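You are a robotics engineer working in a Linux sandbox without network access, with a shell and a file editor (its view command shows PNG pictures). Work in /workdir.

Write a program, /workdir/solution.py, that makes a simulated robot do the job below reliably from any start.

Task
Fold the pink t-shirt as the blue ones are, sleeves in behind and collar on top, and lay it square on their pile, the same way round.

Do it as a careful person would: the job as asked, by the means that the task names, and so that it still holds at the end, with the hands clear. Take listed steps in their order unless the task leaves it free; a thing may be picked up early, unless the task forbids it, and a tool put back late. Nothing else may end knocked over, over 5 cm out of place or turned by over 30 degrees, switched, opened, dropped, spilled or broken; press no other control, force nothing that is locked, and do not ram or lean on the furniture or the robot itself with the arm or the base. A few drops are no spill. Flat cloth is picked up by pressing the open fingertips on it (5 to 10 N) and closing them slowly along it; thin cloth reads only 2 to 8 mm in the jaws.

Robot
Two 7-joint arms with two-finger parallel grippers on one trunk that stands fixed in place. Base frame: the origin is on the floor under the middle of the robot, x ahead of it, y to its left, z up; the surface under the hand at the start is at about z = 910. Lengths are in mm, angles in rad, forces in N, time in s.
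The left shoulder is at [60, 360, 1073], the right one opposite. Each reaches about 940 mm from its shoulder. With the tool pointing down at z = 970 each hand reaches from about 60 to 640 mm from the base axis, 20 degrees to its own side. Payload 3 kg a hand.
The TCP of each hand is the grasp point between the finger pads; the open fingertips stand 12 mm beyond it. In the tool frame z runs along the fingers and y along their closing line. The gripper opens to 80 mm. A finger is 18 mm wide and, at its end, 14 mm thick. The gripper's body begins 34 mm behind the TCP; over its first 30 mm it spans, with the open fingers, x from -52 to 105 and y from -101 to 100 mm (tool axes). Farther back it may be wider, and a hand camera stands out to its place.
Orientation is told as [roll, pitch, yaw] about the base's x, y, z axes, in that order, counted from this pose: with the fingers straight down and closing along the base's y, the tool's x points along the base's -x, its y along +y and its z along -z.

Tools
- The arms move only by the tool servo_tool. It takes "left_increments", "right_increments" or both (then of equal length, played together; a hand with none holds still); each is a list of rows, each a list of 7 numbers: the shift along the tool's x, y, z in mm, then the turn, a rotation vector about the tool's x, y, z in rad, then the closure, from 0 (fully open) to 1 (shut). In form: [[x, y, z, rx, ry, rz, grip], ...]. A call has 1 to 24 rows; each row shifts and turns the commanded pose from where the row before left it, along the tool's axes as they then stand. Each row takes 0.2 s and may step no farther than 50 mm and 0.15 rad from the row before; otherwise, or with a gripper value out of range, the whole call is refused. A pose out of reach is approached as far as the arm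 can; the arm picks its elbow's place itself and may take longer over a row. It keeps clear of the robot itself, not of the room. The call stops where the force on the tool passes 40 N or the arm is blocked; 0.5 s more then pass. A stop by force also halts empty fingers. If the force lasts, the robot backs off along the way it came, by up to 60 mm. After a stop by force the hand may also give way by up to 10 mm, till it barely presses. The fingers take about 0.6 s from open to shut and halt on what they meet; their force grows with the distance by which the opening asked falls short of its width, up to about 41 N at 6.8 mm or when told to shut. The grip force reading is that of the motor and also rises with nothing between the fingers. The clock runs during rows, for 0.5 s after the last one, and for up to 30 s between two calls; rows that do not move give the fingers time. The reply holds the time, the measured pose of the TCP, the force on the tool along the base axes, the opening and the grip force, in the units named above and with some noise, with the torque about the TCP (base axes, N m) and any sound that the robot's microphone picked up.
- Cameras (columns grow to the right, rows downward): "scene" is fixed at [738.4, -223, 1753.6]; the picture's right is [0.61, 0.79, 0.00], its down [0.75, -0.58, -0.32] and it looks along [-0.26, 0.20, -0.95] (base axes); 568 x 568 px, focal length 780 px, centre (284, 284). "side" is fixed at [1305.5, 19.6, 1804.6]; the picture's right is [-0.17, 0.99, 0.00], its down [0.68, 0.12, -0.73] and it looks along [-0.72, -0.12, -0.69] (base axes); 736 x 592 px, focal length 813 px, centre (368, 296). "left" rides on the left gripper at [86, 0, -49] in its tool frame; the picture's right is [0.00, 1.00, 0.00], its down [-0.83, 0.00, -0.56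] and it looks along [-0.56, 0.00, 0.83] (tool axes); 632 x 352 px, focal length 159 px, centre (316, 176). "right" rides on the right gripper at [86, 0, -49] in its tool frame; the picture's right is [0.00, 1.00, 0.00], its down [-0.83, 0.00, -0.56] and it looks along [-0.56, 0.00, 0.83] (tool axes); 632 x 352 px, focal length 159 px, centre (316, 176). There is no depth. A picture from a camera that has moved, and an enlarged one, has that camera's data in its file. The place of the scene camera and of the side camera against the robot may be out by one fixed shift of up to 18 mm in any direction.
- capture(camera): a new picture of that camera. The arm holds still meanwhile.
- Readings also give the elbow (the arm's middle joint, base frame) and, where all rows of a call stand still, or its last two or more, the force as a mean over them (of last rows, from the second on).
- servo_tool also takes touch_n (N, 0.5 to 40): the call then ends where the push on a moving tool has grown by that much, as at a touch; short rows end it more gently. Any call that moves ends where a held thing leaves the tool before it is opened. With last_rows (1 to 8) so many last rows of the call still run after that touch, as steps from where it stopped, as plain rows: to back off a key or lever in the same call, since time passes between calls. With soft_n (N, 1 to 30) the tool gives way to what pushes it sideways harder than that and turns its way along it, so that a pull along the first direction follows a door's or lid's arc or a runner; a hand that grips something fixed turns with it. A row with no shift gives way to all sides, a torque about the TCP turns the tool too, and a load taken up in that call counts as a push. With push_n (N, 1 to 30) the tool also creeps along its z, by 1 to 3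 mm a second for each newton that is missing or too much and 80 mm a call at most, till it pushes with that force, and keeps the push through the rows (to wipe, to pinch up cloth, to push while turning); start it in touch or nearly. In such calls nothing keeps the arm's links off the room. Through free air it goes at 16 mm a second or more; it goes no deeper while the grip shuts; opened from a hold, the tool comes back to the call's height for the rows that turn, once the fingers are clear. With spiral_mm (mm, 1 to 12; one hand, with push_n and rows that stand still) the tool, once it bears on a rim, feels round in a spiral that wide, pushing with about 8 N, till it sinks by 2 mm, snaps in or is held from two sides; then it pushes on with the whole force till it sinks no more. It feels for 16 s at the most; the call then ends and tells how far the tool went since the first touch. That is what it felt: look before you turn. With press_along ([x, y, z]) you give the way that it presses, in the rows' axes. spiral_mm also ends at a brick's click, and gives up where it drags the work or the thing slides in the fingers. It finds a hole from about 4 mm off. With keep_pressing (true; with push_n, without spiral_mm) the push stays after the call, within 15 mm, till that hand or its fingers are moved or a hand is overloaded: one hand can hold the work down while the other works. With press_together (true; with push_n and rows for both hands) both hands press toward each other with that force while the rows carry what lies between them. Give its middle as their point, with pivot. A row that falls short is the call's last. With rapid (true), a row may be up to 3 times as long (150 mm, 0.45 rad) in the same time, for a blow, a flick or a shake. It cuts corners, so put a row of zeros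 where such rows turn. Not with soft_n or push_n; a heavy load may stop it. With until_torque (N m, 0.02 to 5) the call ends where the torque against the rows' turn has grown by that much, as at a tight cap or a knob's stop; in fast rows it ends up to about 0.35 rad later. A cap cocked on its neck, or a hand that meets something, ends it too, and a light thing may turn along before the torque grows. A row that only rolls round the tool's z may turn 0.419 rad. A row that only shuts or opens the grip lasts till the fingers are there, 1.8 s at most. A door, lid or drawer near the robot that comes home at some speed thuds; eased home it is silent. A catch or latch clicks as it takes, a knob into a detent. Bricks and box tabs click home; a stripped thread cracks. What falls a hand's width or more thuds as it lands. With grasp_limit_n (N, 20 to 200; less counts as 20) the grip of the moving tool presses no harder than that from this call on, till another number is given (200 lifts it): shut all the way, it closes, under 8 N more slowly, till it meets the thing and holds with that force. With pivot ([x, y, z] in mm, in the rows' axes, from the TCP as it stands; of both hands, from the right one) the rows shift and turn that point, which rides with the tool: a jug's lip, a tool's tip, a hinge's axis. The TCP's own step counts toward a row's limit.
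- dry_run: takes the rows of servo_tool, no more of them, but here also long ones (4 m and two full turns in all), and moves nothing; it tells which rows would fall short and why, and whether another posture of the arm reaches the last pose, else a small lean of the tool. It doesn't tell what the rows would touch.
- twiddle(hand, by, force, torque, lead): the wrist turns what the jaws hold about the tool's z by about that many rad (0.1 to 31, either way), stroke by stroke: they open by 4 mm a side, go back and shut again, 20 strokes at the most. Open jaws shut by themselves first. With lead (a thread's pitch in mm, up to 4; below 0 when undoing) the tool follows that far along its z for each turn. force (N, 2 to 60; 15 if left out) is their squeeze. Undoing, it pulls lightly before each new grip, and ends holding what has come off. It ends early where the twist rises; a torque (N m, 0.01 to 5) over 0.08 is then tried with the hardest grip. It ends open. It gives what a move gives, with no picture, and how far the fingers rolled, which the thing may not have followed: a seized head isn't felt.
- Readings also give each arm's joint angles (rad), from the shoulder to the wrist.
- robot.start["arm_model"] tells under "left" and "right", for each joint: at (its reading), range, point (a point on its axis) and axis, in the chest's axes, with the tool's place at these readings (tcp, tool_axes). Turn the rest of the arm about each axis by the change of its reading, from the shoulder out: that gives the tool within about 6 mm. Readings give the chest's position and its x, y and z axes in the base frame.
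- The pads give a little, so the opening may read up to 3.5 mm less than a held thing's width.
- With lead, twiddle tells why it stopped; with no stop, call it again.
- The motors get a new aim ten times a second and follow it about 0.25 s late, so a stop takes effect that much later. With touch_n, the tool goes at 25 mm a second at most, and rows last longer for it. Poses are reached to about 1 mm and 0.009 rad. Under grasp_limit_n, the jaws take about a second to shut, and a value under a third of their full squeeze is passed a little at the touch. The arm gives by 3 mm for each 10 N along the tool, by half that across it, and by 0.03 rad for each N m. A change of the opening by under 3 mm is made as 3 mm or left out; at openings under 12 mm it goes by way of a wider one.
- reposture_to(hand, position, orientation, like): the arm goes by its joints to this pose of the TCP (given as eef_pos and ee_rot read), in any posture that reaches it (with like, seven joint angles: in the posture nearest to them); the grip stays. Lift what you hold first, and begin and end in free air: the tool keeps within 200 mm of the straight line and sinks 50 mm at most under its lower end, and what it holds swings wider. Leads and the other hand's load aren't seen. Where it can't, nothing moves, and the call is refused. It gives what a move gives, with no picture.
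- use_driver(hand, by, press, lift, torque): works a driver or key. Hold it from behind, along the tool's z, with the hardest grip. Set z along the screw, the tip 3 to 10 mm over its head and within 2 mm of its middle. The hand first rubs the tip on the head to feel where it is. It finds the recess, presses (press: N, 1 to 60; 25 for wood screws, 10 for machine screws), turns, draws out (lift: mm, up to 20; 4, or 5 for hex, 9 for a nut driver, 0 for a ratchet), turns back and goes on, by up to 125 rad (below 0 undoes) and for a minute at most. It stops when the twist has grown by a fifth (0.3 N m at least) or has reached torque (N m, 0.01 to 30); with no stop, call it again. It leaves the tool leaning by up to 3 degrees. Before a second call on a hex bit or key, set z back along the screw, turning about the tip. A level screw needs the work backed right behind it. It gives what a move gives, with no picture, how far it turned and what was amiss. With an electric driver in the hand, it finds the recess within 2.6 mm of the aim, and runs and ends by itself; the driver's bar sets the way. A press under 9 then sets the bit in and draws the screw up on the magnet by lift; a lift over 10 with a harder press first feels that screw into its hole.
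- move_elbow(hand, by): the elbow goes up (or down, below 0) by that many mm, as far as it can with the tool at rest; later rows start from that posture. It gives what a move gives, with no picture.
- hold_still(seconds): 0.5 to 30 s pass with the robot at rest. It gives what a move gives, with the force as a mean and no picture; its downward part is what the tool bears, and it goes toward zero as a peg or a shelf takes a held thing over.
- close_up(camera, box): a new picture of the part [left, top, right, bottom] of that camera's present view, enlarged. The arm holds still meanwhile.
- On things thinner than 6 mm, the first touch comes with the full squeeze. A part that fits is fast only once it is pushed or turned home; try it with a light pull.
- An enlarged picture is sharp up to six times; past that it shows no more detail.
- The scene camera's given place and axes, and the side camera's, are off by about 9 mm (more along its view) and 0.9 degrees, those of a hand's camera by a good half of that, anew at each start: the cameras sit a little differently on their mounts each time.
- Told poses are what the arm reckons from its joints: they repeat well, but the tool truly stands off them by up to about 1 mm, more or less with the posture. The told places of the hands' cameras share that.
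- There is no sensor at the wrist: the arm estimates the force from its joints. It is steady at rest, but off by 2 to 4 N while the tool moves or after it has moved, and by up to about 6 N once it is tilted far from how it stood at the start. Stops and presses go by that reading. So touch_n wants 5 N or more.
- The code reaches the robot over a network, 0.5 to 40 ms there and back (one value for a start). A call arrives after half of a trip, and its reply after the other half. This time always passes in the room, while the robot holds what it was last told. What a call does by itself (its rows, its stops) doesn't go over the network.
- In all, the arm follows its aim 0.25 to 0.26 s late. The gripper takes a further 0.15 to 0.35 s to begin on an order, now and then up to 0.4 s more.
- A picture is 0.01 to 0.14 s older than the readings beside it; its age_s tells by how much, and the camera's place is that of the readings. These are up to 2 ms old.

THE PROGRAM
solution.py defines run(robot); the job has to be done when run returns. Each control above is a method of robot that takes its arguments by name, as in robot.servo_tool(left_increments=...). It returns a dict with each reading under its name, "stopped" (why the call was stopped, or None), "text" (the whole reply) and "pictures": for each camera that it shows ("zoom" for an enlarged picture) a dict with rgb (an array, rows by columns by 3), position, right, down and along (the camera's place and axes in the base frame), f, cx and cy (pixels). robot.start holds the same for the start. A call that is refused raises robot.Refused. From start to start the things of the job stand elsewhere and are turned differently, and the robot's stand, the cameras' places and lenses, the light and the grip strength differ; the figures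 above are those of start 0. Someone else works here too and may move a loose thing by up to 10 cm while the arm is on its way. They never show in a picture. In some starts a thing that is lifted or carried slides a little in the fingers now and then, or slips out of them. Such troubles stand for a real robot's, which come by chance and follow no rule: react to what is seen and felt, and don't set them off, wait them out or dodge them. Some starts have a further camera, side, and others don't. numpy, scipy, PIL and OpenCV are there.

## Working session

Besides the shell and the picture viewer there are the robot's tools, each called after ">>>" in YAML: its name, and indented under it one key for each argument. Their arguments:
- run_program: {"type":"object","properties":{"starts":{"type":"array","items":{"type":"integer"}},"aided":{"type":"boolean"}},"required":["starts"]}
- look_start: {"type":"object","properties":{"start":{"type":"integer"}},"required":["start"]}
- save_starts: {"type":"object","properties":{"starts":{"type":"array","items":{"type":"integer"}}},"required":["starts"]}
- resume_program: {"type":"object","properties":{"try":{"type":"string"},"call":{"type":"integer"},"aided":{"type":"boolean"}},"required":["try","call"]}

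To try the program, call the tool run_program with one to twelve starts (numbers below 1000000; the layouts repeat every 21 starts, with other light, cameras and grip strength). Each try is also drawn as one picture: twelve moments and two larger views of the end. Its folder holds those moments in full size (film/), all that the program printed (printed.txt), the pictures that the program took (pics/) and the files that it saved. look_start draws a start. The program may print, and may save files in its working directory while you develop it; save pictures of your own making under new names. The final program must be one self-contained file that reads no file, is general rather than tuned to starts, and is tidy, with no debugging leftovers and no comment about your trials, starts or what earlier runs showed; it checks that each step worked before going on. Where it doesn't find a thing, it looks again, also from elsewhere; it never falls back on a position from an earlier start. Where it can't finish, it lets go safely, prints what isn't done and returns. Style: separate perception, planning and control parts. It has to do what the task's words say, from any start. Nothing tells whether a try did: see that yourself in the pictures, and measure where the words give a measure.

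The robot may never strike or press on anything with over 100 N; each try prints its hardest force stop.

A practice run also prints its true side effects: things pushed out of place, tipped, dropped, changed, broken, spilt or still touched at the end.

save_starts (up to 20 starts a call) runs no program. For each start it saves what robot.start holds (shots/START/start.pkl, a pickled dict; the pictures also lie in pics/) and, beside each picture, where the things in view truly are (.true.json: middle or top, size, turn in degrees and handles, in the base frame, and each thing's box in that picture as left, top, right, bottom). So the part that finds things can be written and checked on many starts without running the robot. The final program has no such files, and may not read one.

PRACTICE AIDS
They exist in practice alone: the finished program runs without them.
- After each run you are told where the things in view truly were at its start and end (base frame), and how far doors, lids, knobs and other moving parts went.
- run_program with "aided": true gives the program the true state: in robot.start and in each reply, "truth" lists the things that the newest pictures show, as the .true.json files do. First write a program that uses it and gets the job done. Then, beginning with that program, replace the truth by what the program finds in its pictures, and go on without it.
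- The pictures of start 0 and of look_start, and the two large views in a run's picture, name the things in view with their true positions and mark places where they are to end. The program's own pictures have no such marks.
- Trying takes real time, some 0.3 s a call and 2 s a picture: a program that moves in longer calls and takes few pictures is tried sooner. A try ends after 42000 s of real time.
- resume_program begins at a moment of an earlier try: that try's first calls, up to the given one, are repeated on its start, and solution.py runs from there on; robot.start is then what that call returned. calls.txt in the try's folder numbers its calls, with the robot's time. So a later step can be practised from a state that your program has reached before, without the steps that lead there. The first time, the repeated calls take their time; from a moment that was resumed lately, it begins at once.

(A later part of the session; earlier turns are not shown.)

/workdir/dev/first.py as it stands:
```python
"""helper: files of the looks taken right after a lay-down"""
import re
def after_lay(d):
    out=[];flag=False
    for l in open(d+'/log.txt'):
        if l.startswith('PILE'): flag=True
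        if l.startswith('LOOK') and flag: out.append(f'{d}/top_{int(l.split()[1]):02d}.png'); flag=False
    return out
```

```bash
cd /workdir && cat src/4_job.py
```

```text
# --------------------------------------------------------------------- job

ATTEMPTS = 4
LAST_ATTEMPT, TIME_LIMIT = 1100.0, 1400.0  # s; no attempt begins after the first, no spreading step after the second


class Job:
    def __init__(self, robot):
        self.arms = Arms(robot)
        self.table = NOMINAL_TABLE
        self.table_colours = self.pile = self.pile_top = self.room = self.place = None
        self.shirt_at = np.array([600.0, -100.0])
        self.collar_tip = None  # known while the shirt is folded; it is the one place with no other layers under it

    def run(self):
        self.survey_room()
        for attempt in range(1, ATTEMPTS + 1):
            try:
                cloth, frame = self.fold_sides(*self.spread())
                frame = self.fold_in_half(cloth, frame)
                self.put_on_pile(frame)
                return self.check_result()
            except Setback as reason:
                if attempt == ATTEMPTS or self.arms.time > LAST_ATTEMPT:
                    raise
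                print(f"Starting over: {reason}.")
                self.let_go()

    # Looking

    def survey_room(self):
        """Calibrate the hand cameras on the table's pattern, and find the pile and the free room."""
        pictures = [Picture(hand, self.arms.robot.start["pictures"][hand], np.zeros(6)) for hand in HANDS]
        for x, y, z, side, tilt in ((520, 275, 1180, np.pi / 2, 0.2), (470, 240, 1150, 0.3, 0.1), (480, 210, 1300, 0, 0.5)):
            self.arms.move({hand: Pose(np.array([x, y * SIDE[hand] - 60.0, z]), tool(side * SIDE[hand], tilt))
                            for hand in HANDS}, step=90)
            pictures += [self.arms.picture(hand) for hand in HANDS]
        self.arms.mounts, self.table = calibrate(pictures)
        self.table_colours = {picture.hand: table_colour(picture) for picture in pictures[-2:]}
        self.pile_top = (pile_height(pictures, self.table) or self.table + 35) + 7
        self.look_at_pile()
        cardboard = np.any([cardboard_pixels(top_view([picture], self.table)) for picture in pictures[:2] + pictures[-2:]], 0)
        self.room = Room(find_table_edge(top_view(pictures[-1:], self.table), self.pile), self.pile, cardboard)
        self.place = self.room.work_place()

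    def look(self, point, pixels, z):
        """A sharp top view of the cloth of one colour, taken from above it, or None if none is seen."""
        for _ in range(2):
            hand = "left" if point[1] > 40 else "right"
            self.arms.travel({hand: plan_lookout(hand, point, self.table + 470), OTHER[hand]: parking(OTHER[hand])})
            wide = self.arms.picture(hand)
            cloth = find_cloth(top_view([wide], z), pixels)
            if cloth is None:
                return None
            point = cloth.centre
            if distance(plan_lookout(hand, point, self.table + 470).position, self.arms.pose(hand).position) < 70:
                break
        size, tile = np.array(wide.rgb.shape[1::-1]), np.array([158, 88])
        seen = wide.project(cloth.outline, z)
        low, high = np.clip(seen.min(0) - 8, 0, size - tile), np.clip(seen.max(0) + 8 - tile, 0, size - tile)
        counts = np.ceil(np.maximum(high - low, 0) / (tile - 6)).astype(int) + 1
        starts = [np.linspace(low[k], high[k], counts[k]).astype(int) for k in (0, 1)]
        tiles = [self.arms.picture(hand, (*corner, *(corner + tile))) for corner in itertools.product(*starts)]
        return top_view([wide] + tiles, z)

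    def look_at_pile(self):
        expected = [self.pile.frame.origin] if self.pile else []
        for point in expected + [(500, 200), (600, 0), (600, 400)]:
            view = self.look(point, blue_pixels, self.pile_top - 13)
            pile = None if view is None else find_pile(view)
            if pile and 150 < pile.width < 230 and 190 < pile.length < 270:
                return self.note_pile(pile)
        raise GiveUp("the pile of blue t-shirts was not found")

    def note_pile(self, pile):
        self.pile = pile
        if self.room:
            self.room = Room(self.room.edge, pile, self.room.cardboard)
            self.place = self.room.work_place()

    def look_at_shirt(self, thickness=5.0):
        z = thickness + (self.pile_top if self.pile.beyond(self.shirt_at) < 0 else self.table)
        for point in (self.shirt_at, (600, -100), (600, -450), (550, 250)):
            view = self.look(point, pink_pixels, z)
            cloth = None if view is None else find_cloth(view, pink_pixels)
            if cloth:
                self.shirt_at = cloth.centre
                return cloth
        raise GiveUp("the pink t-shirt was not found")

    # Taking and letting go

    def glance(self, hand, z):
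        return top_view([self.arms.picture(hand)], z, self.table_colours[hand])

    def take(self, cloth, pinches, opening=48, drift=(0.0, 0.0)):
        self.arms.hover(pinches, opening)
        for hand, pinch in pinches.items():
            if not cloth.is_still_at(pinch.position[:2], self.glance(hand, pinch.position[2] - FINGERTIP + 5)):
                raise Setback("the pink t-shirt is not where it was seen")
        self.arms.pinch(pinches, drift)

    def let_go(self):
        """Put down whatever is still held, back where it was taken or drawn out over the work place, and open the hands."""
        pinched = self.arms.pinched
        holding = [hand for hand in pinched if self.arms.holds(hand)]
        try:
            if len(holding) == 1 and not is_near(self.arms.pose(holding[0]), pinched[holding[0]]):
                self.draw_out(holding[0])
            elif holding:
                for rise in (70, 8):
                    self.arms.move({hand: Pose(pose.position + rise * UP, pose.axes) for hand, pose in pinched.items()}, step=30)
        except Setback as reason:
            print(f"Letting go where the hands are: {reason}.")
        self.arms.release([hand for hand in HANDS if self.arms.holds(hand) or self.arms.pose(hand).position[2] < self.table + 70])

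    # Spreading

    def drag(self, cloth, hand, pinch, goal):
        self.take(cloth, {hand: pinch}, 52)
        start, way = pinch.position[:2], unit((goal.position - pinch.position)[:2])
        self.arms.carry({hand: [Pose(at_height(start + 20 * way, self.table + 40)),
                                Pose(at_height(goal.position, self.table + 40), goal.axes),
                                Pose(at_height(goal.position, self.table + 20))]})
        self.arms.release([hand])
        self.shirt_at = self.shirt_at + (goal.position - pinch.position)[:2] / 2

    def pull_open(self, cloth, corners):
        for corner in corners:
            pull = plan_pull(cloth, corner, self.room, self.table)
            if pull:
                self.drag(cloth, *pull)
                return "pull"
        return self.hang(cloth, corners)

    def hang(self, cloth, corners, inset=16.0):
        """Hang the shirt by the first of these corners that can be pinched, so that folds fall open, and lay it out."""
        for corner in [*corners, *range(0, len(cloth.outline), 40)]:
            outward = cloth.outward(corner, 20)
            spot = cloth.point(corner) - inset * outward
            choice = plan_hanging_pinch(spot, outward, self.room, self.place, self.pile_top, self.table)
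            if choice:
                hand, pinch, drift = choice
                self.take(cloth, {hand: pinch}, 52, drift)
                self.draw_out(hand)
                self.arms.release([hand])
                return "hang"
        raise GiveUp("the pink t-shirt is out of reach")

    def draw_out(self, hand):
        now, route = self.arms.pose(hand), plan_draw(hand, self.place, self.table)
        self.arms.move({hand: reaching_out(hand, now.position + 30 * UP, now.axes), OTHER[hand]: parking(OTHER[hand], now.position)})
        self.shirt_at, self.collar_tip = self.place.at(170), None
        self.arms.carry({hand: [reaching_out(hand, at_height(now.position, route[0].position[2]), route[0].axes), *route]})

    def take_edge(self, cloth, holds, closings, insets, drift=(0.0, 0.0)):
        """Pinch the outline at two indices, one with each hand. If one cannot be had, move the shirt and return None."""
        order = dict(zip(HANDS, sorted((0, 1), key=lambda k: -cloth.point(holds[k])[1])))
        spots = {hand: cloth.point(holds[k]) + insets[k] for hand, k in order.items()}
        crowded, pinches = crowded_hand(spots), {}
        for hand, k in order.items():
            outside = angle_of(spots[hand] - spots[OTHER[hand]])
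            pinches[hand] = plan_pinch(hand, spots[hand], closings[k], self.table, camera=outside, lean=-0.08)
            if hand == crowded or pinches[hand] is None or not self.room.is_free(spots[hand]):
                fetch = plan_fetch(cloth, holds[k], hand, 130 if hand == crowded else 60, self.room, self.table)
                if fetch is None:
                    raise Setback("an edge of the shirt is out of reach")
                self.drag(cloth, *fetch)
                return None
        self.take(cloth, pinches, 48, drift)
        return pinches

    def lift(self, carry, toward, along):
        first = {hand: Pose(self.arms.pose(hand).position + at_height(30 * toward, 80)) for hand in HANDS}
        self.shirt_at = carry.frame.at(190)
        self.arms.carry({hand: [first[hand], *route] for hand, route in carry.through((along, self.table + 490)).items()})

    def lay_to_near_end(self, carry, inward):
        """Fling the shirt away from the robot and draw the held edge back to the near end of the work place."""
        z = self.table
        self.lift(carry, inward, 110)
        self.arms.carry(carry.through((370, z + 490), (372, z + 450), (340, z + 340), (270, z + 220), (190, z + 120)), step=140)
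        self.arms.carry(carry.through((75, z + 50), (15, z + 22)))
        self.arms.release(HANDS)

    def lay_to_far_end(self, carry, stretched, inward, fling):
        """Hang the shirt over the near end of the work place and draw the held edge, gently or with a fling, to the far end."""
        z = self.table
        self.lift(stretched, inward, 270)
        if fling:
            self.arms.carry(stretched.through((20, z + 490), (40, z + 360), (110, z + 240), (190, z + 140)), step=140)
        else:
            self.arms.carry(stretched.through((-80, z + 480)))
            self.arms.carry(stretched.through((-40, z + 430), (80, z + 300), (200, z + 180)), step=75)
        self.arms.carry(carry.through((330, z + 60), (388, z + 22)))
        self.arms.release(HANDS)

    def lay_from_shoulders(self, cloth, holds):
        frame = find_collar(cloth)[0]
        pinches = self.take_edge(cloth, holds, [frame.heading] * 2, [12 * frame.axes[0]] * 2)
        if pinches is None:
            return "fetch"
        self.lay_to_near_end(Carry(pinches, self.place), frame.axes[0])
        return "shoulders"

    def lay_crosswise(self, cloth, holds):
        across = unit(cloth.point(holds[1]) - cloth.point(holds[0]))
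        inward = left_of(across)
        pinches = self.take_edge(cloth, holds, [angle_of(inward)] * 2, [14 * inward + 25 * across, 14 * inward], 21 * inward)
        if pinches is None:
            return "fetch"
        self.lay_to_near_end(Carry(pinches, Frame(self.place.at(30), self.place.heading)), inward)
        return "crosswise"

    def lay_from_corners(self, cloth, holds, step, fling):
        across = unit(cloth.point(holds[1]) - cloth.point(holds[0]))
        inward = left_of(across)
        insets = [14 * inward + 14 * across, 14 * inward - 14 * across]
        pinches = self.take_edge(cloth, holds, [angle_of(inset) for inset in insets], insets)
        if pinches is None:
            return "fetch"
        width = distance(*(pinch.position for pinch in pinches.values()))
        frame = Frame(self.place.at(0, -max(0.0, width / 2 - 160)), self.place.heading)
        self.lay_to_far_end(Carry(pinches, frame, width), Carry(pinches, frame, width + 10), inward, fling)
        return step

    def spread(self):
        """Work on the shirt until it lies flat on its face. Gives it and its frame."""
        done, tried = [], []
        while self.arms.time < TIME_LIMIT:
            cloth = self.look_at_shirt()
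            fit = ShirtFit(cloth)
            if fit.is_flat and cloth.flower() is None and self.room.suits(fit.frame):
                return cloth, fit.frame
            step, holds = plan_spreading(cloth, done, tried, self.room, self.place)
            if self.collar_tip is not None and cloth.area < OPEN_AREA and len(tried) < 3:
                step, holds = "hang", [cloth.nearest(self.collar_tip)]
            tried.append(step)
            try:
                if step == "pull":
                    done.append(self.pull_open(cloth, holds))
                elif step == "hang":
                    done.append(self.hang(cloth, holds, 16 if tried.count(step) % 2 else 26))
                elif step == "shoulders":
                    done.append(self.lay_from_shoulders(cloth, holds))
                elif step == "crosswise":
                    done.append(self.lay_crosswise(cloth, holds))
                else:
                    done.append(self.lay_from_corners(cloth, holds, step, step == "side" or done[-1:] == [step]))
                if done[-1] != "fetch":
                    tried, self.collar_tip = [], None
            except Setback as reason:
                print(f"Looking again: {reason}.")
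                self.let_go()
        raise GiveUp("the pink t-shirt could not be spread out")

    # Folding

    def flip_edge(self, cloth, frame, side, edge, fold, pull):
        """Pinch a side at a point of its outline and turn it over the fold line, pulling it toward the collar."""
        outward, bite, opening = SIDE[side] * frame.axes[1], 36, 44
        spot, anchor = edge - (bite - opening / 2) * outward, edge - bite * outward
        flap = max(SIDE[side] * frame.local(anchor)[1] - fold - 4, 10)
        goal = anchor - (2 * flap - 4) * outward - pull * frame.axes[0]
        choice = plan_side_pinch(side, spot, angle_of(outward), self.table, goal - 30 * outward)
        if choice is None:
            raise Setback("a side of the shirt is out of reach")
        hand, pinch = choice
        self.take(cloth, {hand: pinch}, opening, -(opening / 2 - 2) * outward)
        arc = plan_arc(self.arms.pose(hand).position, at_height(goal, self.table + 30), max(0.5 * flap, 22))
        self.arms.carry({hand: [Pose(point) for point in arc]}, step=30)
        self.arms.release([hand], -40 * outward)

    def brush_in(self, frame, side, edge):
        """Roll a bulge in with the open fingertips, held just above the table."""
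        along, across = frame.local(edge)
        start, end = frame.at(along, across + 22 * SIDE[side]), frame.at(along, 55 * SIDE[side])
        choice = plan_side_pinch(side, start, frame.heading, self.table, end)
        if choice:
            hand, pose = choice
            self.arms.hover({hand: pose}, 50)
            z = pose.position[2] + BRUSH_HEIGHT
            self.arms.move({hand: [Pose(at_height(point, z + rise)) for point, rise in ((start, 0), (end, 4), (end, 70))]}, step=15)

    def fold_sides(self, cloth, frame):
        """Fold each side in at the hem, then its sleeve, and brush in what still bulges."""
        brushed = []
        for _ in range(7):
            self.collar_tip = frame.at(-NECK_TIP, -50)
            steps = [(side, *step) for side in HANDS for step in [plan_side_fold(cloth, frame, side)] if step]
            folds = [step for step in steps if step[1] != "bulge"]
            steps = folds or [step for step in steps if brushed.count(step[0]) < 2]
            if not steps:
                break
            try:
                for side, part, edge in steps:
                    if part == "bulge":
                        brushed.append(side)
                        self.brush_in(frame, side, edge)
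                    else:
                        self.flip_edge(cloth, frame, side, edge, *((HEM_FOLD, 0) if part == "hem" else (SLEEVE_FOLD, SLEEVE_PULL)))
            except Setback as reason:
                print(f"Looking again: {reason}.")
                self.let_go()
            cloth = self.look_at_shirt()
            frame = follow_collar(cloth, frame)
            if frame is None:
                raise Setback("the shirt was dragged out of shape")
        if not is_strip(cloth, frame):
            raise Setback("the sides do not lie straight")
        return cloth, frame

    def pinch_far_end(self, cloth, frame, roll=0.0, levelling=0.0):
        """Pinch the end away from the collar with both hands, near its corners. One bite may deepen to level the hands."""
        outward, bite, opening = frame.axes[0], 40, 50
        end = end_offsets(cloth, frame, [0.0])[1][0]
        edges = edge_offsets(cloth, frame, [end - 40, end - 25])
        left, right = edges["left"].mean(), edges["right"].mean()
        half_gap = np.clip((left + right) / 2 - 16, 69, 77)
        across = np.clip((left - right) / 2, -10, 10) + half_gap * np.array([1, -1])
        rims = end_offsets(cloth, frame, across * 0.85)[1]
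        rims = np.maximum(rims.min(), rims - levelling)
        spots = {hand: frame.at(rim - bite + opening / 2, place) for hand, rim, place in zip(HANDS, rims, across)}
        pinches = plan_close_pinches(spots, frame.heading, self.table, roll) if np.isfinite(rims).all() else None
        if pinches is None:
            raise Setback("the end of the shirt cannot be pinched")
        self.take(cloth, pinches, opening, -(opening / 2 - 3) * outward)
        if not all(self.arms.holds(hand, 2.4) for hand in HANDS):
            raise Setback("the fingers hold only the top layer")
        return pinches

    def fold_in_half(self, cloth, frame):
        """Bring the hem up to the shoulders. Gives the frame along the middle of the packet."""
        for _ in range(3):
            try:
                pinches = self.pinch_far_end(cloth, frame, roll=0.1)
                frame = align_to_sides(cloth, frame, 60, 380)
                collar = frame.local(cloth.outline)[:, 0].min()
                goals = Carry(pinches, frame).through((collar + HEM_LANDING, self.table + 40))
                self.arms.carry({hand: plan_swing(hand, self.arms.pose(hand), goals[hand][0], 115) for hand in HANDS}, step=30)
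                self.arms.release(HANDS, -35 * frame.axes[0])
                self.shirt_at = frame.at(110)
                return frame
            except Setback as reason:
                print(f"Looking again: {reason}.")
                self.let_go()
            cloth = self.look_at_shirt()
            frame = follow_collar(cloth, frame)
            if frame is None:
                break
            cloth, frame = self.fold_sides(cloth, frame)
        raise Setback("the shirt could not be folded in half")

    def take_packet(self, frame):
        """Check the half-folded shirt and pinch its fold. Gives the pinches, its frame and the length it will have."""
        for attempt in range(3):
            cloth = self.look_at_shirt(12)
            packet = measure_packet(cloth, frame.heading)
            if not is_foldable(cloth, packet):
                raise Setback("the hem does not lie square on the shoulders")
            turn = wrap(packet.frame.heading - frame.heading)
            middle = Frame(packet.frame.origin, frame.heading + (turn if abs(turn) > 0.1 else turn / 2))
            try:
                pinches = self.pinch_far_end(cloth, middle, levelling=8.0)
                self.arms.carry(Carry(pinches, middle).through((packet.length / 2 - 60, self.table + 90)), step=25)
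                return pinches, middle, packet.length + FOLD_CREEP
            except Setback as reason:
                print(f"Looking again: {reason}.")
                self.let_go()
        raise Setback("the folded shirt could not be picked up")

    def put_on_pile(self, frame):
        """Hang the packet from its fold and lay it collar first, which turns its front to the top."""
        self.look_at_pile()
        pinches, frame, length = self.take_packet(frame)
        hanging = self.pile_top + length - 22
        self.arms.carry(Carry(pinches, frame).through((-40, self.table + length - 25), (-60, hanging + 25)), step=25)
        for _ in range(3):
            carry = Carry(pinches, plan_landing(self.pile, LANDING_TURN), tilts=PILE_TILTS)
            self.arms.carry(carry.through((length / 2 + 12, hanging + 20)), step=30)
            moved = moved_pile(self.glance("right", self.pile_top - 8), self.pile)
            if moved is None:
                break
            self.note_pile(moved)
        offset = hanging_offset({hand: self.glance(hand, self.pile_top + 70) for hand in HANDS}, carry.frame)
        carry = Carry(pinches, plan_landing(self.pile, LANDING_TURN - LANDING_GAIN * offset / length), tilts=PILE_TILTS)
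        self.shirt_at, self.collar_tip = self.pile.frame.origin, self.pile.frame.at(length / 2 - 10)
        self.arms.carry(carry.through((length / 2 + 12, hanging + 20), (length / 2, hanging),
                                      (FOLD_FLOP - length / 2, self.pile_top + LAY_HEIGHT)), step=20)
        # Drifting back as they open keeps the far fingers from pushing a pleat into the top.
        self.arms.release(HANDS, sweep=-30 * self.pile.frame.axes[0], drift=-13 * self.pile.frame.axes[0])

    def check_result(self):
        faults = packet_faults(self.look_at_shirt(14), self.pile)
        if faults:
            raise Setback("the shirt lies on the pile, but " + " and ".join(faults))

    def stand_clear(self):
        self.let_go()
        self.arms.travel({hand: parking(hand) for hand in HANDS})


def run(robot):
    job = Job(robot)
    try:
        job.run()
        print("The pink t-shirt is folded and lies on the pile.")
    except (GiveUp, Setback) as reason:
        print(f"Not done: {reason}.")
    try:
        job.stand_clear()
    except Setback as reason:
        print(f"The hands could not be moved clear: {reason}.")
```

```bash
cd /workdir && cat tmp/why.py; cat dev/pleat2.py; ls runs | tail -50 | tr '\n' ' '
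```

```text
import sys,pickle
exec(''.join(open(f'src/{n}.py').read() for n in('0_head','1_perception','2_planning')))
o=[]
for f in sys.argv[1:]:
    im=cv2.imread(f); c=find_cloth(im[...,::-1].astype('f4'),pink_pixels); col=find_collar(c); rk=rank_corners(c); cu=find_cuffs(c)
    print(f,int(c.area),'collar',col and has_open_shoulders(c,col),[(int(k),round(float(cu.get(k,0)),2)) for k in rk[:4]])
    count=len(c.outline)
    for first,last in itertools.permutations(c.corners,2):
        length=(last-first)%count; a,b=c.point(first),c.point(last)
        if not(70<length<150 and 70<distance(a,b)<130): continue
        frame=Frame((a+b)/2,angle_of(left_of(b-a))); arc=frame.local(c.point(np.arange(first,first+length))); depth=arc[:,0].max()
        hollow=np.abs(arc[:,0]-depth*(1-(2*arc[:,1]/distance(a,b))**2)).mean(); sh=frame.local(c.point(np.array([first-45,last+45]))); seam=c.stitch[np.arange(first+15,first+length-15)%count]
        if depth>3: print('   ',first,last,length,round(distance(a,b)),'depth',round(depth),'hollow',round(hollow,1),'seam',round(np.median(seam),3),np.int_(sh).tolist())
    for k in c.corners: u=tuple(map(int,to_pixels(c.point(k)))); cv2.circle(im,u,2,(0,255,0),-1); cv2.putText(im,str(k),u,0,.35,(0,255,255))
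    o.append(cv2.resize(cv2.getRectSubPix(im,(440,340),tuple(map(float,to_pixels(c.centre)))),None,fx=1.4,fy=1.4))
o+=[o[0]*0]*(-len(o)%3); cv2.imwrite('tmp/a.png',np.vstack([np.hstack(o[k:k+3]) for k in range(0,len(o),3)]))
import sys,pickle
exec(''.join(open(f'src/{n}.py').read() for n in('0_head','1_perception')))
def pleat_map(cloth,packet):
    shade=cv2.GaussianBlur(np.log(cloth.view[...,0]+10),(0,0),1.2)
    along,across=np.arange(-packet.length/2,packet.length/2),np.arange(-packet.width/2,packet.width/2)
    grid=packet.frame.world(np.dstack(np.meshgrid(along,across,indexing='ij')))
    plain=sample(ndimage.minimum_filter(cloth.plain&(cloth.depth>6),11).astype(np.uint8),grid)>0.5
    S=sample(shade,grid); plain[along>packet.length/2-85]=False
    step=(np.roll(S,2,0)-np.roll(S,-2,0))-(np.roll(S,8,0)-np.roll(S,-8,0))/4*0
    step=(step*plain).astype(np.float32); best=np.zeros_like(step)
    for slope in np.arange(-0.6,0.61,0.1):
        k=np.zeros((41,41),np.float32); cv2.line(k,(0,int(round(20-20*slope))),(40,int(round(20+20*slope))),1); best=np.maximum(best,np.abs(cv2.filter2D(step,-1,k/k.sum())))
    return best,sample(cloth.view[...,0],grid),grid
def roundness(cloth,packet):
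    inside, level = cloth.mask > 0, cloth.view[..., :2].min(2)
    pale = largest_patch(inside & ~cloth.plain & (level > 1.2 * np.median(level[inside & cloth.plain])), 2000)
    if pale is None: return 0
    b=packet.frame.local(to_table(np.argwhere(cv2.morphologyEx(pale, cv2.MORPH_OPEN, cv2.getStructuringElement(cv2.MORPH_ELLIPSE, (25, 25))))[:,::-1]))
    return b[:,0].std()/b[:,1].std()
R=[r for r in pickle.load(open('tmp/lays.pkl','rb')) if not [x for x in r['faults'] if 'creas' not in x]]; o=[]
for r in R:
    im=cv2.imread(r['file']); c=find_cloth(im[...,::-1].astype('f4'),pink_pixels); k=measure_packet(c,r['pile'][1]); m,_,_=pleat_map(c,k); r['p']=m.max(); r['round']=roundness(c,k)
    U,V=np.meshgrid(np.arange(108,-108,-1.15),np.arange(128,-128,-1.15)); P=to_pixels(k.frame.world(np.dstack([V,U]))).astype('f4'); w=cv2.remap(im,P[...,0],P[...,1],1)
    cv2.putText(w,r['name'],(2,11),0,.4,(0,255,255)); cv2.putText(w,f"p{r['p']:.2f} r{r['round']:.2f} c{r['cr']*1000:.0f}",(2,218),0,.45,(0,255,255)); o.append((-r['p'],len(o),w))
o=[x[2] for x in sorted(o)]; cols=10; o+=[o[0]*0]*(-len(o)%cols); cv2.imwrite('tmp/a.png',np.vstack([np.hstack(o[k:k+cols]) for k in range(0,len(o),cols)]))
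020_start38 020_start39 020_start40 020_start42 020_start44 020_start51 020_start55 021_start45 021_start47 021_start48 021_start49 021_start52 021_start53 021_start56 021_start57 021_start58 021_start59 021_start60 021_start63 022_start53 023_start58 024_start53 025_start53 026_start64 026_start65 026_start66 026_start67 026_start68 026_start69 026_start70 026_start71 026_start72 026_start73 026_start74 026_start75 027_start53 028_start0 029_start0 030_start76 030_start77 030_start78 030_start79 030_start80 030_start81 030_start82 030_start83 030_start84 030_start85 030_start86 030_start87 
```

```bash
cd /workdir && cat dev/pleat.py; cat dev/uend.py; cat dev/upk.py; cat build.sh
```

```text
import sys,pickle,glob,os
from first import after_lay
exec(''.join(open(f'src/{n}.py').read() for n in('0_head','1_perception')))
R=[]
for d in sorted(glob.glob('runs/01[89]_start*')+glob.glob('runs/02[0167]_start*')+glob.glob('runs/03[0-9]_start*')):
    if not glob.glob(d+'/top_*.pkl'): continue
    if d[5:8]>='030':
        fs=sorted(glob.glob(d+'/top_*.png')); on=[pickle.load(open(f[:-4]+'.pkl','rb'))['on'] for f in fs]; fs=[f for k,f in enumerate(fs) if on[k] and not on[k-1]]
    else: fs=after_lay(d)
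    for f in fs:
        p=pickle.load(open(f[:-4]+'.pkl','rb')); B=Packet(Frame(*p['pile'][:2]),*p['pile'][2:4],np.array(p['pile'][4]) if len(p['pile'])>4 else np.array([-48.,0]))
        im=cv2.imread(f); c=find_cloth(im[...,::-1].astype('f4'),pink_pixels)
        if c is None: continue
        k=measure_packet(c,B.frame.heading)
        if not np.isfinite(k.width): continue
        R.append(dict(name=d[5:].replace('_start','s')+'/'+f[-6:-4],file=f,pile=(B.frame.origin,B.frame.heading,B.length,B.width,B.flower),faults=packet_faults(c,B),cr=creased_share(c,k)))
pickle.dump(R,open('tmp/lays.pkl','wb')); print(len(R),sum(not [x for x in r['faults'] if 'creas' not in x] for r in R))
"""uend.py RUN COLS SCALE: last top view of unaided runs in the true pile's frame; measures. TRUE pile ends in dev/true_RUN.py"""
import sys,pickle,glob
exec(''.join(open(f'src/{n}.py').read() for n in('0_head','1_perception')))
run,cols,sc=sys.argv[1],int(sys.argv[2]),float(sys.argv[3]); o=[]
TRUE=eval(open(f'dev/true_{run}.py').read())
for s,(x,y,yaw) in TRUE.items():
    if sys.argv[4:] and str(s) not in sys.argv[4:]: continue
    f=sorted(glob.glob(f'runs/{run}_start{s}/top_*.png'))[-1]; p=pickle.load(open(f[:-4]+'.pkl','rb'))
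    F=Frame(np.array([x,y],float),np.radians(yaw+90)); im=cv2.imread(f)
    U,V=np.meshgrid(np.arange(150,-150,-sc),np.arange(160,-160,-sc)); P=to_pixels(F.world(np.dstack([V,U]))).astype('f4')
    w=cv2.remap(im,P[...,0],P[...,1],1); px=lambda v,u:(int((150-u)/sc),int((160-v)/sc))
    for a in(1,-1):
        for b in(1,-1):
            X,Y=px(114.5*a,94.5*b); cv2.line(w,(X,Y),(X+15*b,Y),(0,255,0),1); cv2.line(w,(X,Y),(X,Y+15*a),(0,255,0),1)
    cv2.putText(w,f's{s}',(2,14),0,.5,(0,255,255)); o.append(w)
    c=find_cloth(im[...,::-1].astype('f4'),pink_pixels); k=measure_packet(c,F.heading); L=F.local(c.outline)
    B=Packet(Frame(*p['pile'][:2]),*p['pile'][2:4],np.array(p['pile'][4]))
    print(s,f'{k.length:.0f}x{k.width:.0f} (pile seen {B.length:.0f}x{B.width:.0f}) off',F.local(k.frame.origin).round().astype(int),f'{np.degrees(k.frame.heading-F.heading):.0f}deg',
      'edges far/near/left/right',np.int_(np.round([L[:,0].max()-114.5,-L[:,0].min()-114.5,L[:,1].max()-94.5,-L[:,1].min()-94.5])),f'out {k.beyond(c.outline).max():.0f} fill {c.area/k.length/k.width:.2f} cr {creased_share(c,k):.3f}',[x[:14] for x in packet_faults(c,B)])
o+=[o[0]*0]*(-len(o)%cols); cv2.imwrite('tmp/a.png',np.vstack([np.hstack(o[k:k+cols]) for k in range(0,len(o),cols)]))
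"""upk.py RUN: each table packet (collar up, mirrored) above its lay-down, unaided runs"""
import sys,pickle,glob
exec(''.join(open(f'src/{n}.py').read() for n in('0_head','1_perception')))
run=sys.argv[1]; o=[]; sc=1.25
def cut(im,F,flip=1):
    U,V=np.meshgrid(np.arange(135,-135,-sc)*flip,np.arange(145,-145,-sc)); P=to_pixels(F.world(np.dstack([V,U]))).astype('f4'); return cv2.remap(im,P[...,0],P[...,1],1)
for d in sorted(glob.glob(f'runs/{run}_start*'),key=lambda d:int(d.split('start')[1])):
    fs=sorted(glob.glob(d+'/top_*.png')); ps=[pickle.load(open(f[:-4]+'.pkl','rb')) for f in fs]
    for k in range(1,len(fs)):
        if ps[k]['on'] and not ps[k-1]['on']:
            a,b=cv2.imread(fs[k-1]),cv2.imread(fs[k]); p=ps[k]; B=Packet(Frame(*p['pile'][:2]),*p['pile'][2:4],np.array(p['pile'][4]))
            c=find_cloth(a[...,::-1].astype('f4'),pink_pixels); box=cv2.minAreaRect(c.outline.astype('f4')); h=np.radians(box[2]); h=(h-0.42+np.pi/4)%(np.pi/2)-np.pi/4+0.42
            t=measure_packet(c,h); e=find_cloth(b[...,::-1].astype('f4'),pink_pixels); m=measure_packet(e,B.frame.heading)
            w=np.vstack([cut(a,Frame(t.frame.origin,t.frame.heading+np.pi),-1),cut(b,B.frame)]); nm=d.split('start')[1]+f'/{k+1}'
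            cv2.putText(w,nm,(2,12),0,.45,(0,255,255)); o.append(w); L=B.frame.local(e.outline)
            print(nm,f'table {t.length:.0f}x{t.width:.0f} -> {m.length:.0f}x{m.width:.0f} far {L[:,0].max()-B.length/2:.0f} near {-L[:,0].min()-B.length/2:.0f} flower',None if m.flower is None else np.int_(m.flower-[m.length/2,0]),'pile fl',np.int_(B.flower-[B.length/2,0]),[x[:14] for x in packet_faults(e,B)])
cols=7; o+=[o[0]*0]*(-len(o)%cols); cv2.imwrite('tmp/a.png',np.vstack([np.hstack(o[k:k+cols]) for k in range(0,len(o),cols)]))
#!/bin/sh
# build.sh final | dev | var
cd /workdir; cat src/[0-9]_*.py > solution.py
[ "$1" != final ] && cat dev/hook.py >> solution.py
[ "$1" = var ] && cat dev/var.py >> solution.py
python3 -m py_compile solution.py
```

```bash
cd /workdir && python3 tmp/why.py runs/021_start59/top_01.png runs/026_start71/top_01.png runs/030_start82/top_01.png runs/030_start79/top_11.png runs/020_start22/top_22.png runs/026_start74/top_14.png
```

```text
runs/021_start59/top_01.png 27953 collar False [(625, 0.73), (353, 0.31), (404, 0.17), (511, 0.15)]
    79 208 129 124 depth 15 hollow 3.8 seam 0.066 [[28, 92], [33, -89]]
    404 511 107 94 depth 18 hollow 2.0 seam 0.045 [[25, 77], [29, -77]]
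    511 625 114 104 depth 15 hollow 6.4 seam 0.032 [[37, 68], [37, -75]]
    625 37 107 88 depth 8 hollow 9.9 seam 0.059 [[42, 48], [30, -74]]
runs/026_start71/top_01.png 28630 collar False [(626, 0.71), (547, 0.08), (399, 0.1), (80, 0.15)]
    80 208 128 123 depth 15 hollow 3.6 seam 0.073 [[27, 93], [33, -89]]
    399 502 103 97 depth 14 hollow 1.5 seam 0.037 [[21, 80], [16, -88]]
    502 626 124 103 depth 14 hollow 10.7 seam 0.007 [[38, 72], [37, -74]]
    626 37 110 90 depth 9 hollow 10.4 seam 0.073 [[41, 52], [31, -75]]
runs/030_start82/top_01.png 28569 collar None [(547, 0.72), (617, 0.19), (333, 0.1), (444, 0.09)]
    333 444 111 101 depth 17 hollow 4.1 seam 0.012 [[32, 80], [37, -72]]
    444 547 103 93 depth 18 hollow 4.5 seam 0.034 [[37, 66], [35, -73]]
    547 690 143 113 depth 9 hollow 14.5 seam 0.092 [[42, 53], [37, -73]]
runs/030_start79/top_11.png 106130 collar None [(1023, 0.89), (635, 0.74), (769, 0.28), (1385, 0.0)]
    635 769 134 123 depth 15 hollow 5.3 seam 0.016 [[37, 84], [16, -96]]
    708 827 119 107 depth 7 hollow 5.2 seam 0.014 [[16, 92], [28, -88]]
runs/020_start22/top_22.png 133793 collar True [(810, 0.34), (1445, 0.0), (919, 0.0), (1057, 0.0)]
    810 919 109 102 depth 15 hollow 0.5 seam 0.093 [[22, 89], [19, -91]]
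runs/026_start74/top_14.png 136680 collar True [(861, 0.81), (629, 0.45), (1231, 0.0), (1526, 0.0)]
    527 629 102 99 depth 10 hollow 0.7 seam 0.052 [[21, 88], [22, -86]]
```

View /workdir/tmp/a.png

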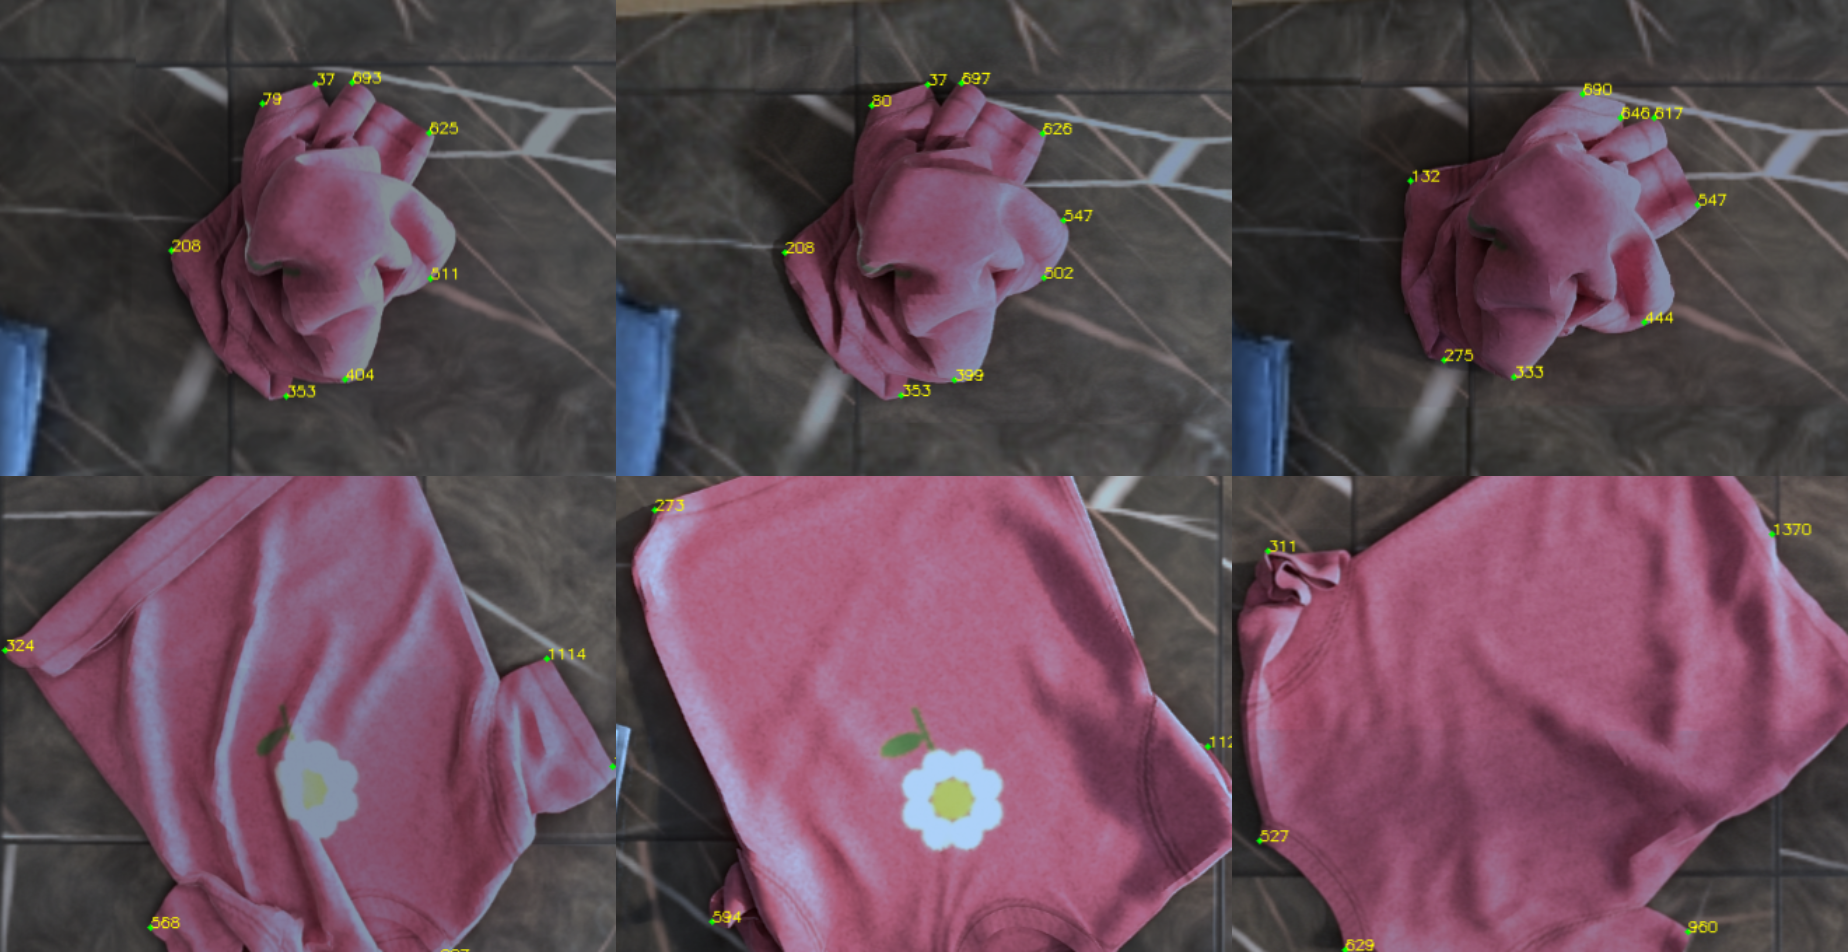

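```bash
cd /workdir && python3 dev/upk.py 030; cat dev/mock.py | head -80
```

```text
76/19 table 220x195 -> 228x188 far -1 near 6 flower [-137   -3] pile fl [-157    0] []
77/10 table 225x191 -> 248x203 far 2 near 18 flower [-150    3] pile fl [-161    0] []
78/11 table 224x192 -> 235x190 far 5 near 4 flower [-141    0] pile fl [-160    1] []
79/25 table 229x191 -> 231x194 far -4 near 12 flower [-150   -2] pile fl [-160    0] []
80/10 table 222x188 -> 239x200 far -4 near 19 flower [-149   -3] pile fl [-159    0] []
81/10 table 227x195 -> 235x192 far -0 near 11 flower [-145    7] pile fl [-157    0] []
82/12 table 229x192 -> 240x188 far 5 near 11 flower [-150    0] pile fl [-159    0] []
83/9 table 224x186 -> 229x179 far -13 near 17 flower [-144    0] pile fl [-158    0] []
84/9 table 216x193 -> 216x174 far 7 near -3 flower [-122   -1] pile fl [-150    0] ['its collar is ']
84/42 table 221x196 -> 232x183 far 7 near 8 flower [-146    0] pile fl [-151    0] []
85/10 table 215x197 -> 236x194 far 3 near 8 flower [-148    4] pile fl [-160    0] []
86/34 table 221x190 -> 233x192 far 7 near 3 flower [-151    5] pile fl [-161    0] []
87/11 table 227x188 -> 232x186 far 1 near 3 flower [-133   11] pile fl [-160    0] ['its collar is ']
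87/23 table 226x201 -> 243x202 far -2 near 20 flower [-157   11] pile fl [-159    0] []
"""Kinematic stand-in: replays stored top views to catch coding errors. mock.py RUN look,look,... [TUNE overrides]"""
import sys,pickle,os,re
src=''.join(open(f'/workdir/src/{n}').read() for n in sorted(os.listdir('/workdir/src')) if n[0].isdigit())
exec(src)
def top_view(*a): return np.zeros(MAP_SHAPE+(3,),'f4')
Cloth.is_still_at=lambda *a:True
def log(*a): pass
class Fake:
    class Refused(Exception): pass
    def __init__(s):
        s.P={'left':np.array([430.,340,1250]),'right':np.array([430.,-520,1250])}; s.R={h:tool(SIDE[h]*np.pi/2) for h in HANDS}; s.w={h:80. for h in HANDS}; s.start=s.state(); s.rows=0; s.bad=set()
    def state(s):
        d={'stopped':None,'text':'','t':0}
        for h in HANDS:
            d[h+'_eef_pos']=s.P[h].copy(); d[h+'_ee_rot']=Rotation.from_matrix(s.R[h]@np.diag([-1.,1,-1])).as_euler('xyz'); d[h+'_width']=s.w[h]; d[h+'_wrist_force']=np.zeros(3)
        return d
    def hold_still(s,seconds): return s.state()
    def servo_tool(s,left_increments=None,right_increments=None,rapid=False,**k):
        assert not(left_increments and right_increments) or len(left_increments)==len(right_increments)
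        for h,rows in(('left',left_increments),('right',right_increments)):
            for r in rows or []:
                assert len(rows)<=24 and np.linalg.norm(r[:3])<=50*(3 if rapid else 1) and np.linalg.norm(r[3:6])<=.15*(3 if rapid else 1) and 0<=r[6]<=1,r
                s.P[h]=s.P[h]+s.R[h]@r[:3]; s.R[h]=s.R[h]@rotation(r[3:6]); s.w[h]=max(3,80*(1-r[6]))
                if not in_reach(h,s.P[h],s.R[h]): s.bad.add((h,tuple(np.int_(s.P[h]/50)*50),int(posture(h,s.P[h],s.R[h])[0])))
            if rows and 'push_n' in k: s.P[h][2]=926
        s.rows+=len(left_increments or right_increments)
        if VERBOSE: print(sys._getframe(3).f_code.co_name,sys._getframe(4).f_code.co_name,*[f'{h[0]} {np.int_(s.P[h])} z{s.R[h][:,2].round(2)}' for h in HANDS])
        return s.state()
VERBOSE=os.environ.get('V')
def setup(run,looks):
    job=Job(Fake()); d=pickle.load(open(f'/workdir/runs/{run}/top_{looks[0]:02d}.pkl','rb')); it=iter(looks)
    def survey():
        job.table,job.pile_top=d['table'],d['top']; job.table_colours=dict(left=0,right=0); job.pile=Packet(Frame(*d['pile'][:2]),*d['pile'][2:4],np.array([-48.,0])); job.arms.picture=lambda h:None; job.place=Frame(*d['place'])
        job.room=Room(Frame(np.array([job.pile.corners()[:,0].min()-10,0]),0.),job.pile,np.zeros(MAP_SHAPE,bool))
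    job.survey_room=survey; job.look_at_pile=lambda:None
    job.look_at_shirt=lambda z=None:find_cloth(cv2.imread(f'/workdir/runs/{run}/top_{next(it):02d}.png')[...,::-1].astype('f4'),pink_pixels)
    return job
if __name__=='__main__':
    for o in sys.argv[3:] or ['']:
        if o: globals().update(eval(f'dict({o})'))
        job=setup(sys.argv[1],list(map(int,sys.argv[2].split(','))))
        try: job.run(); job.stand_clear()
        except (GiveUp,Setback,StopIteration) as e: print('ended',repr(e))
        print(o,'rows',job.arms.robot.rows,'out of reach',sorted(job.arms.robot.bad)[:4])
```

View /workdir/tmp/a.png

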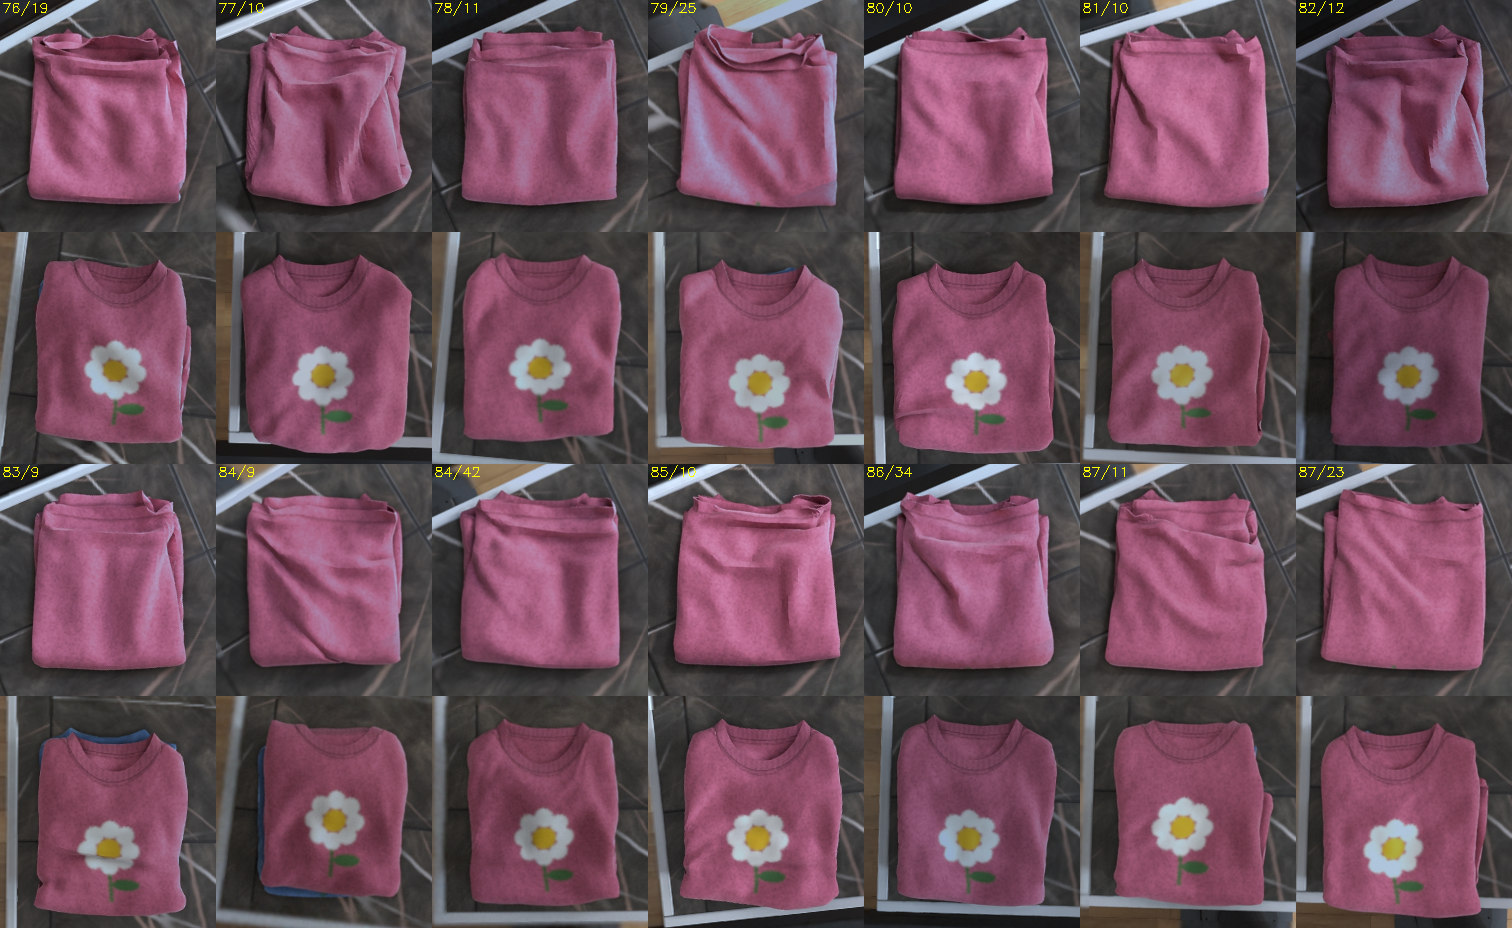

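```bash
cd /workdir && python3 dev/pleat2.py
```

```text
(no output)
```

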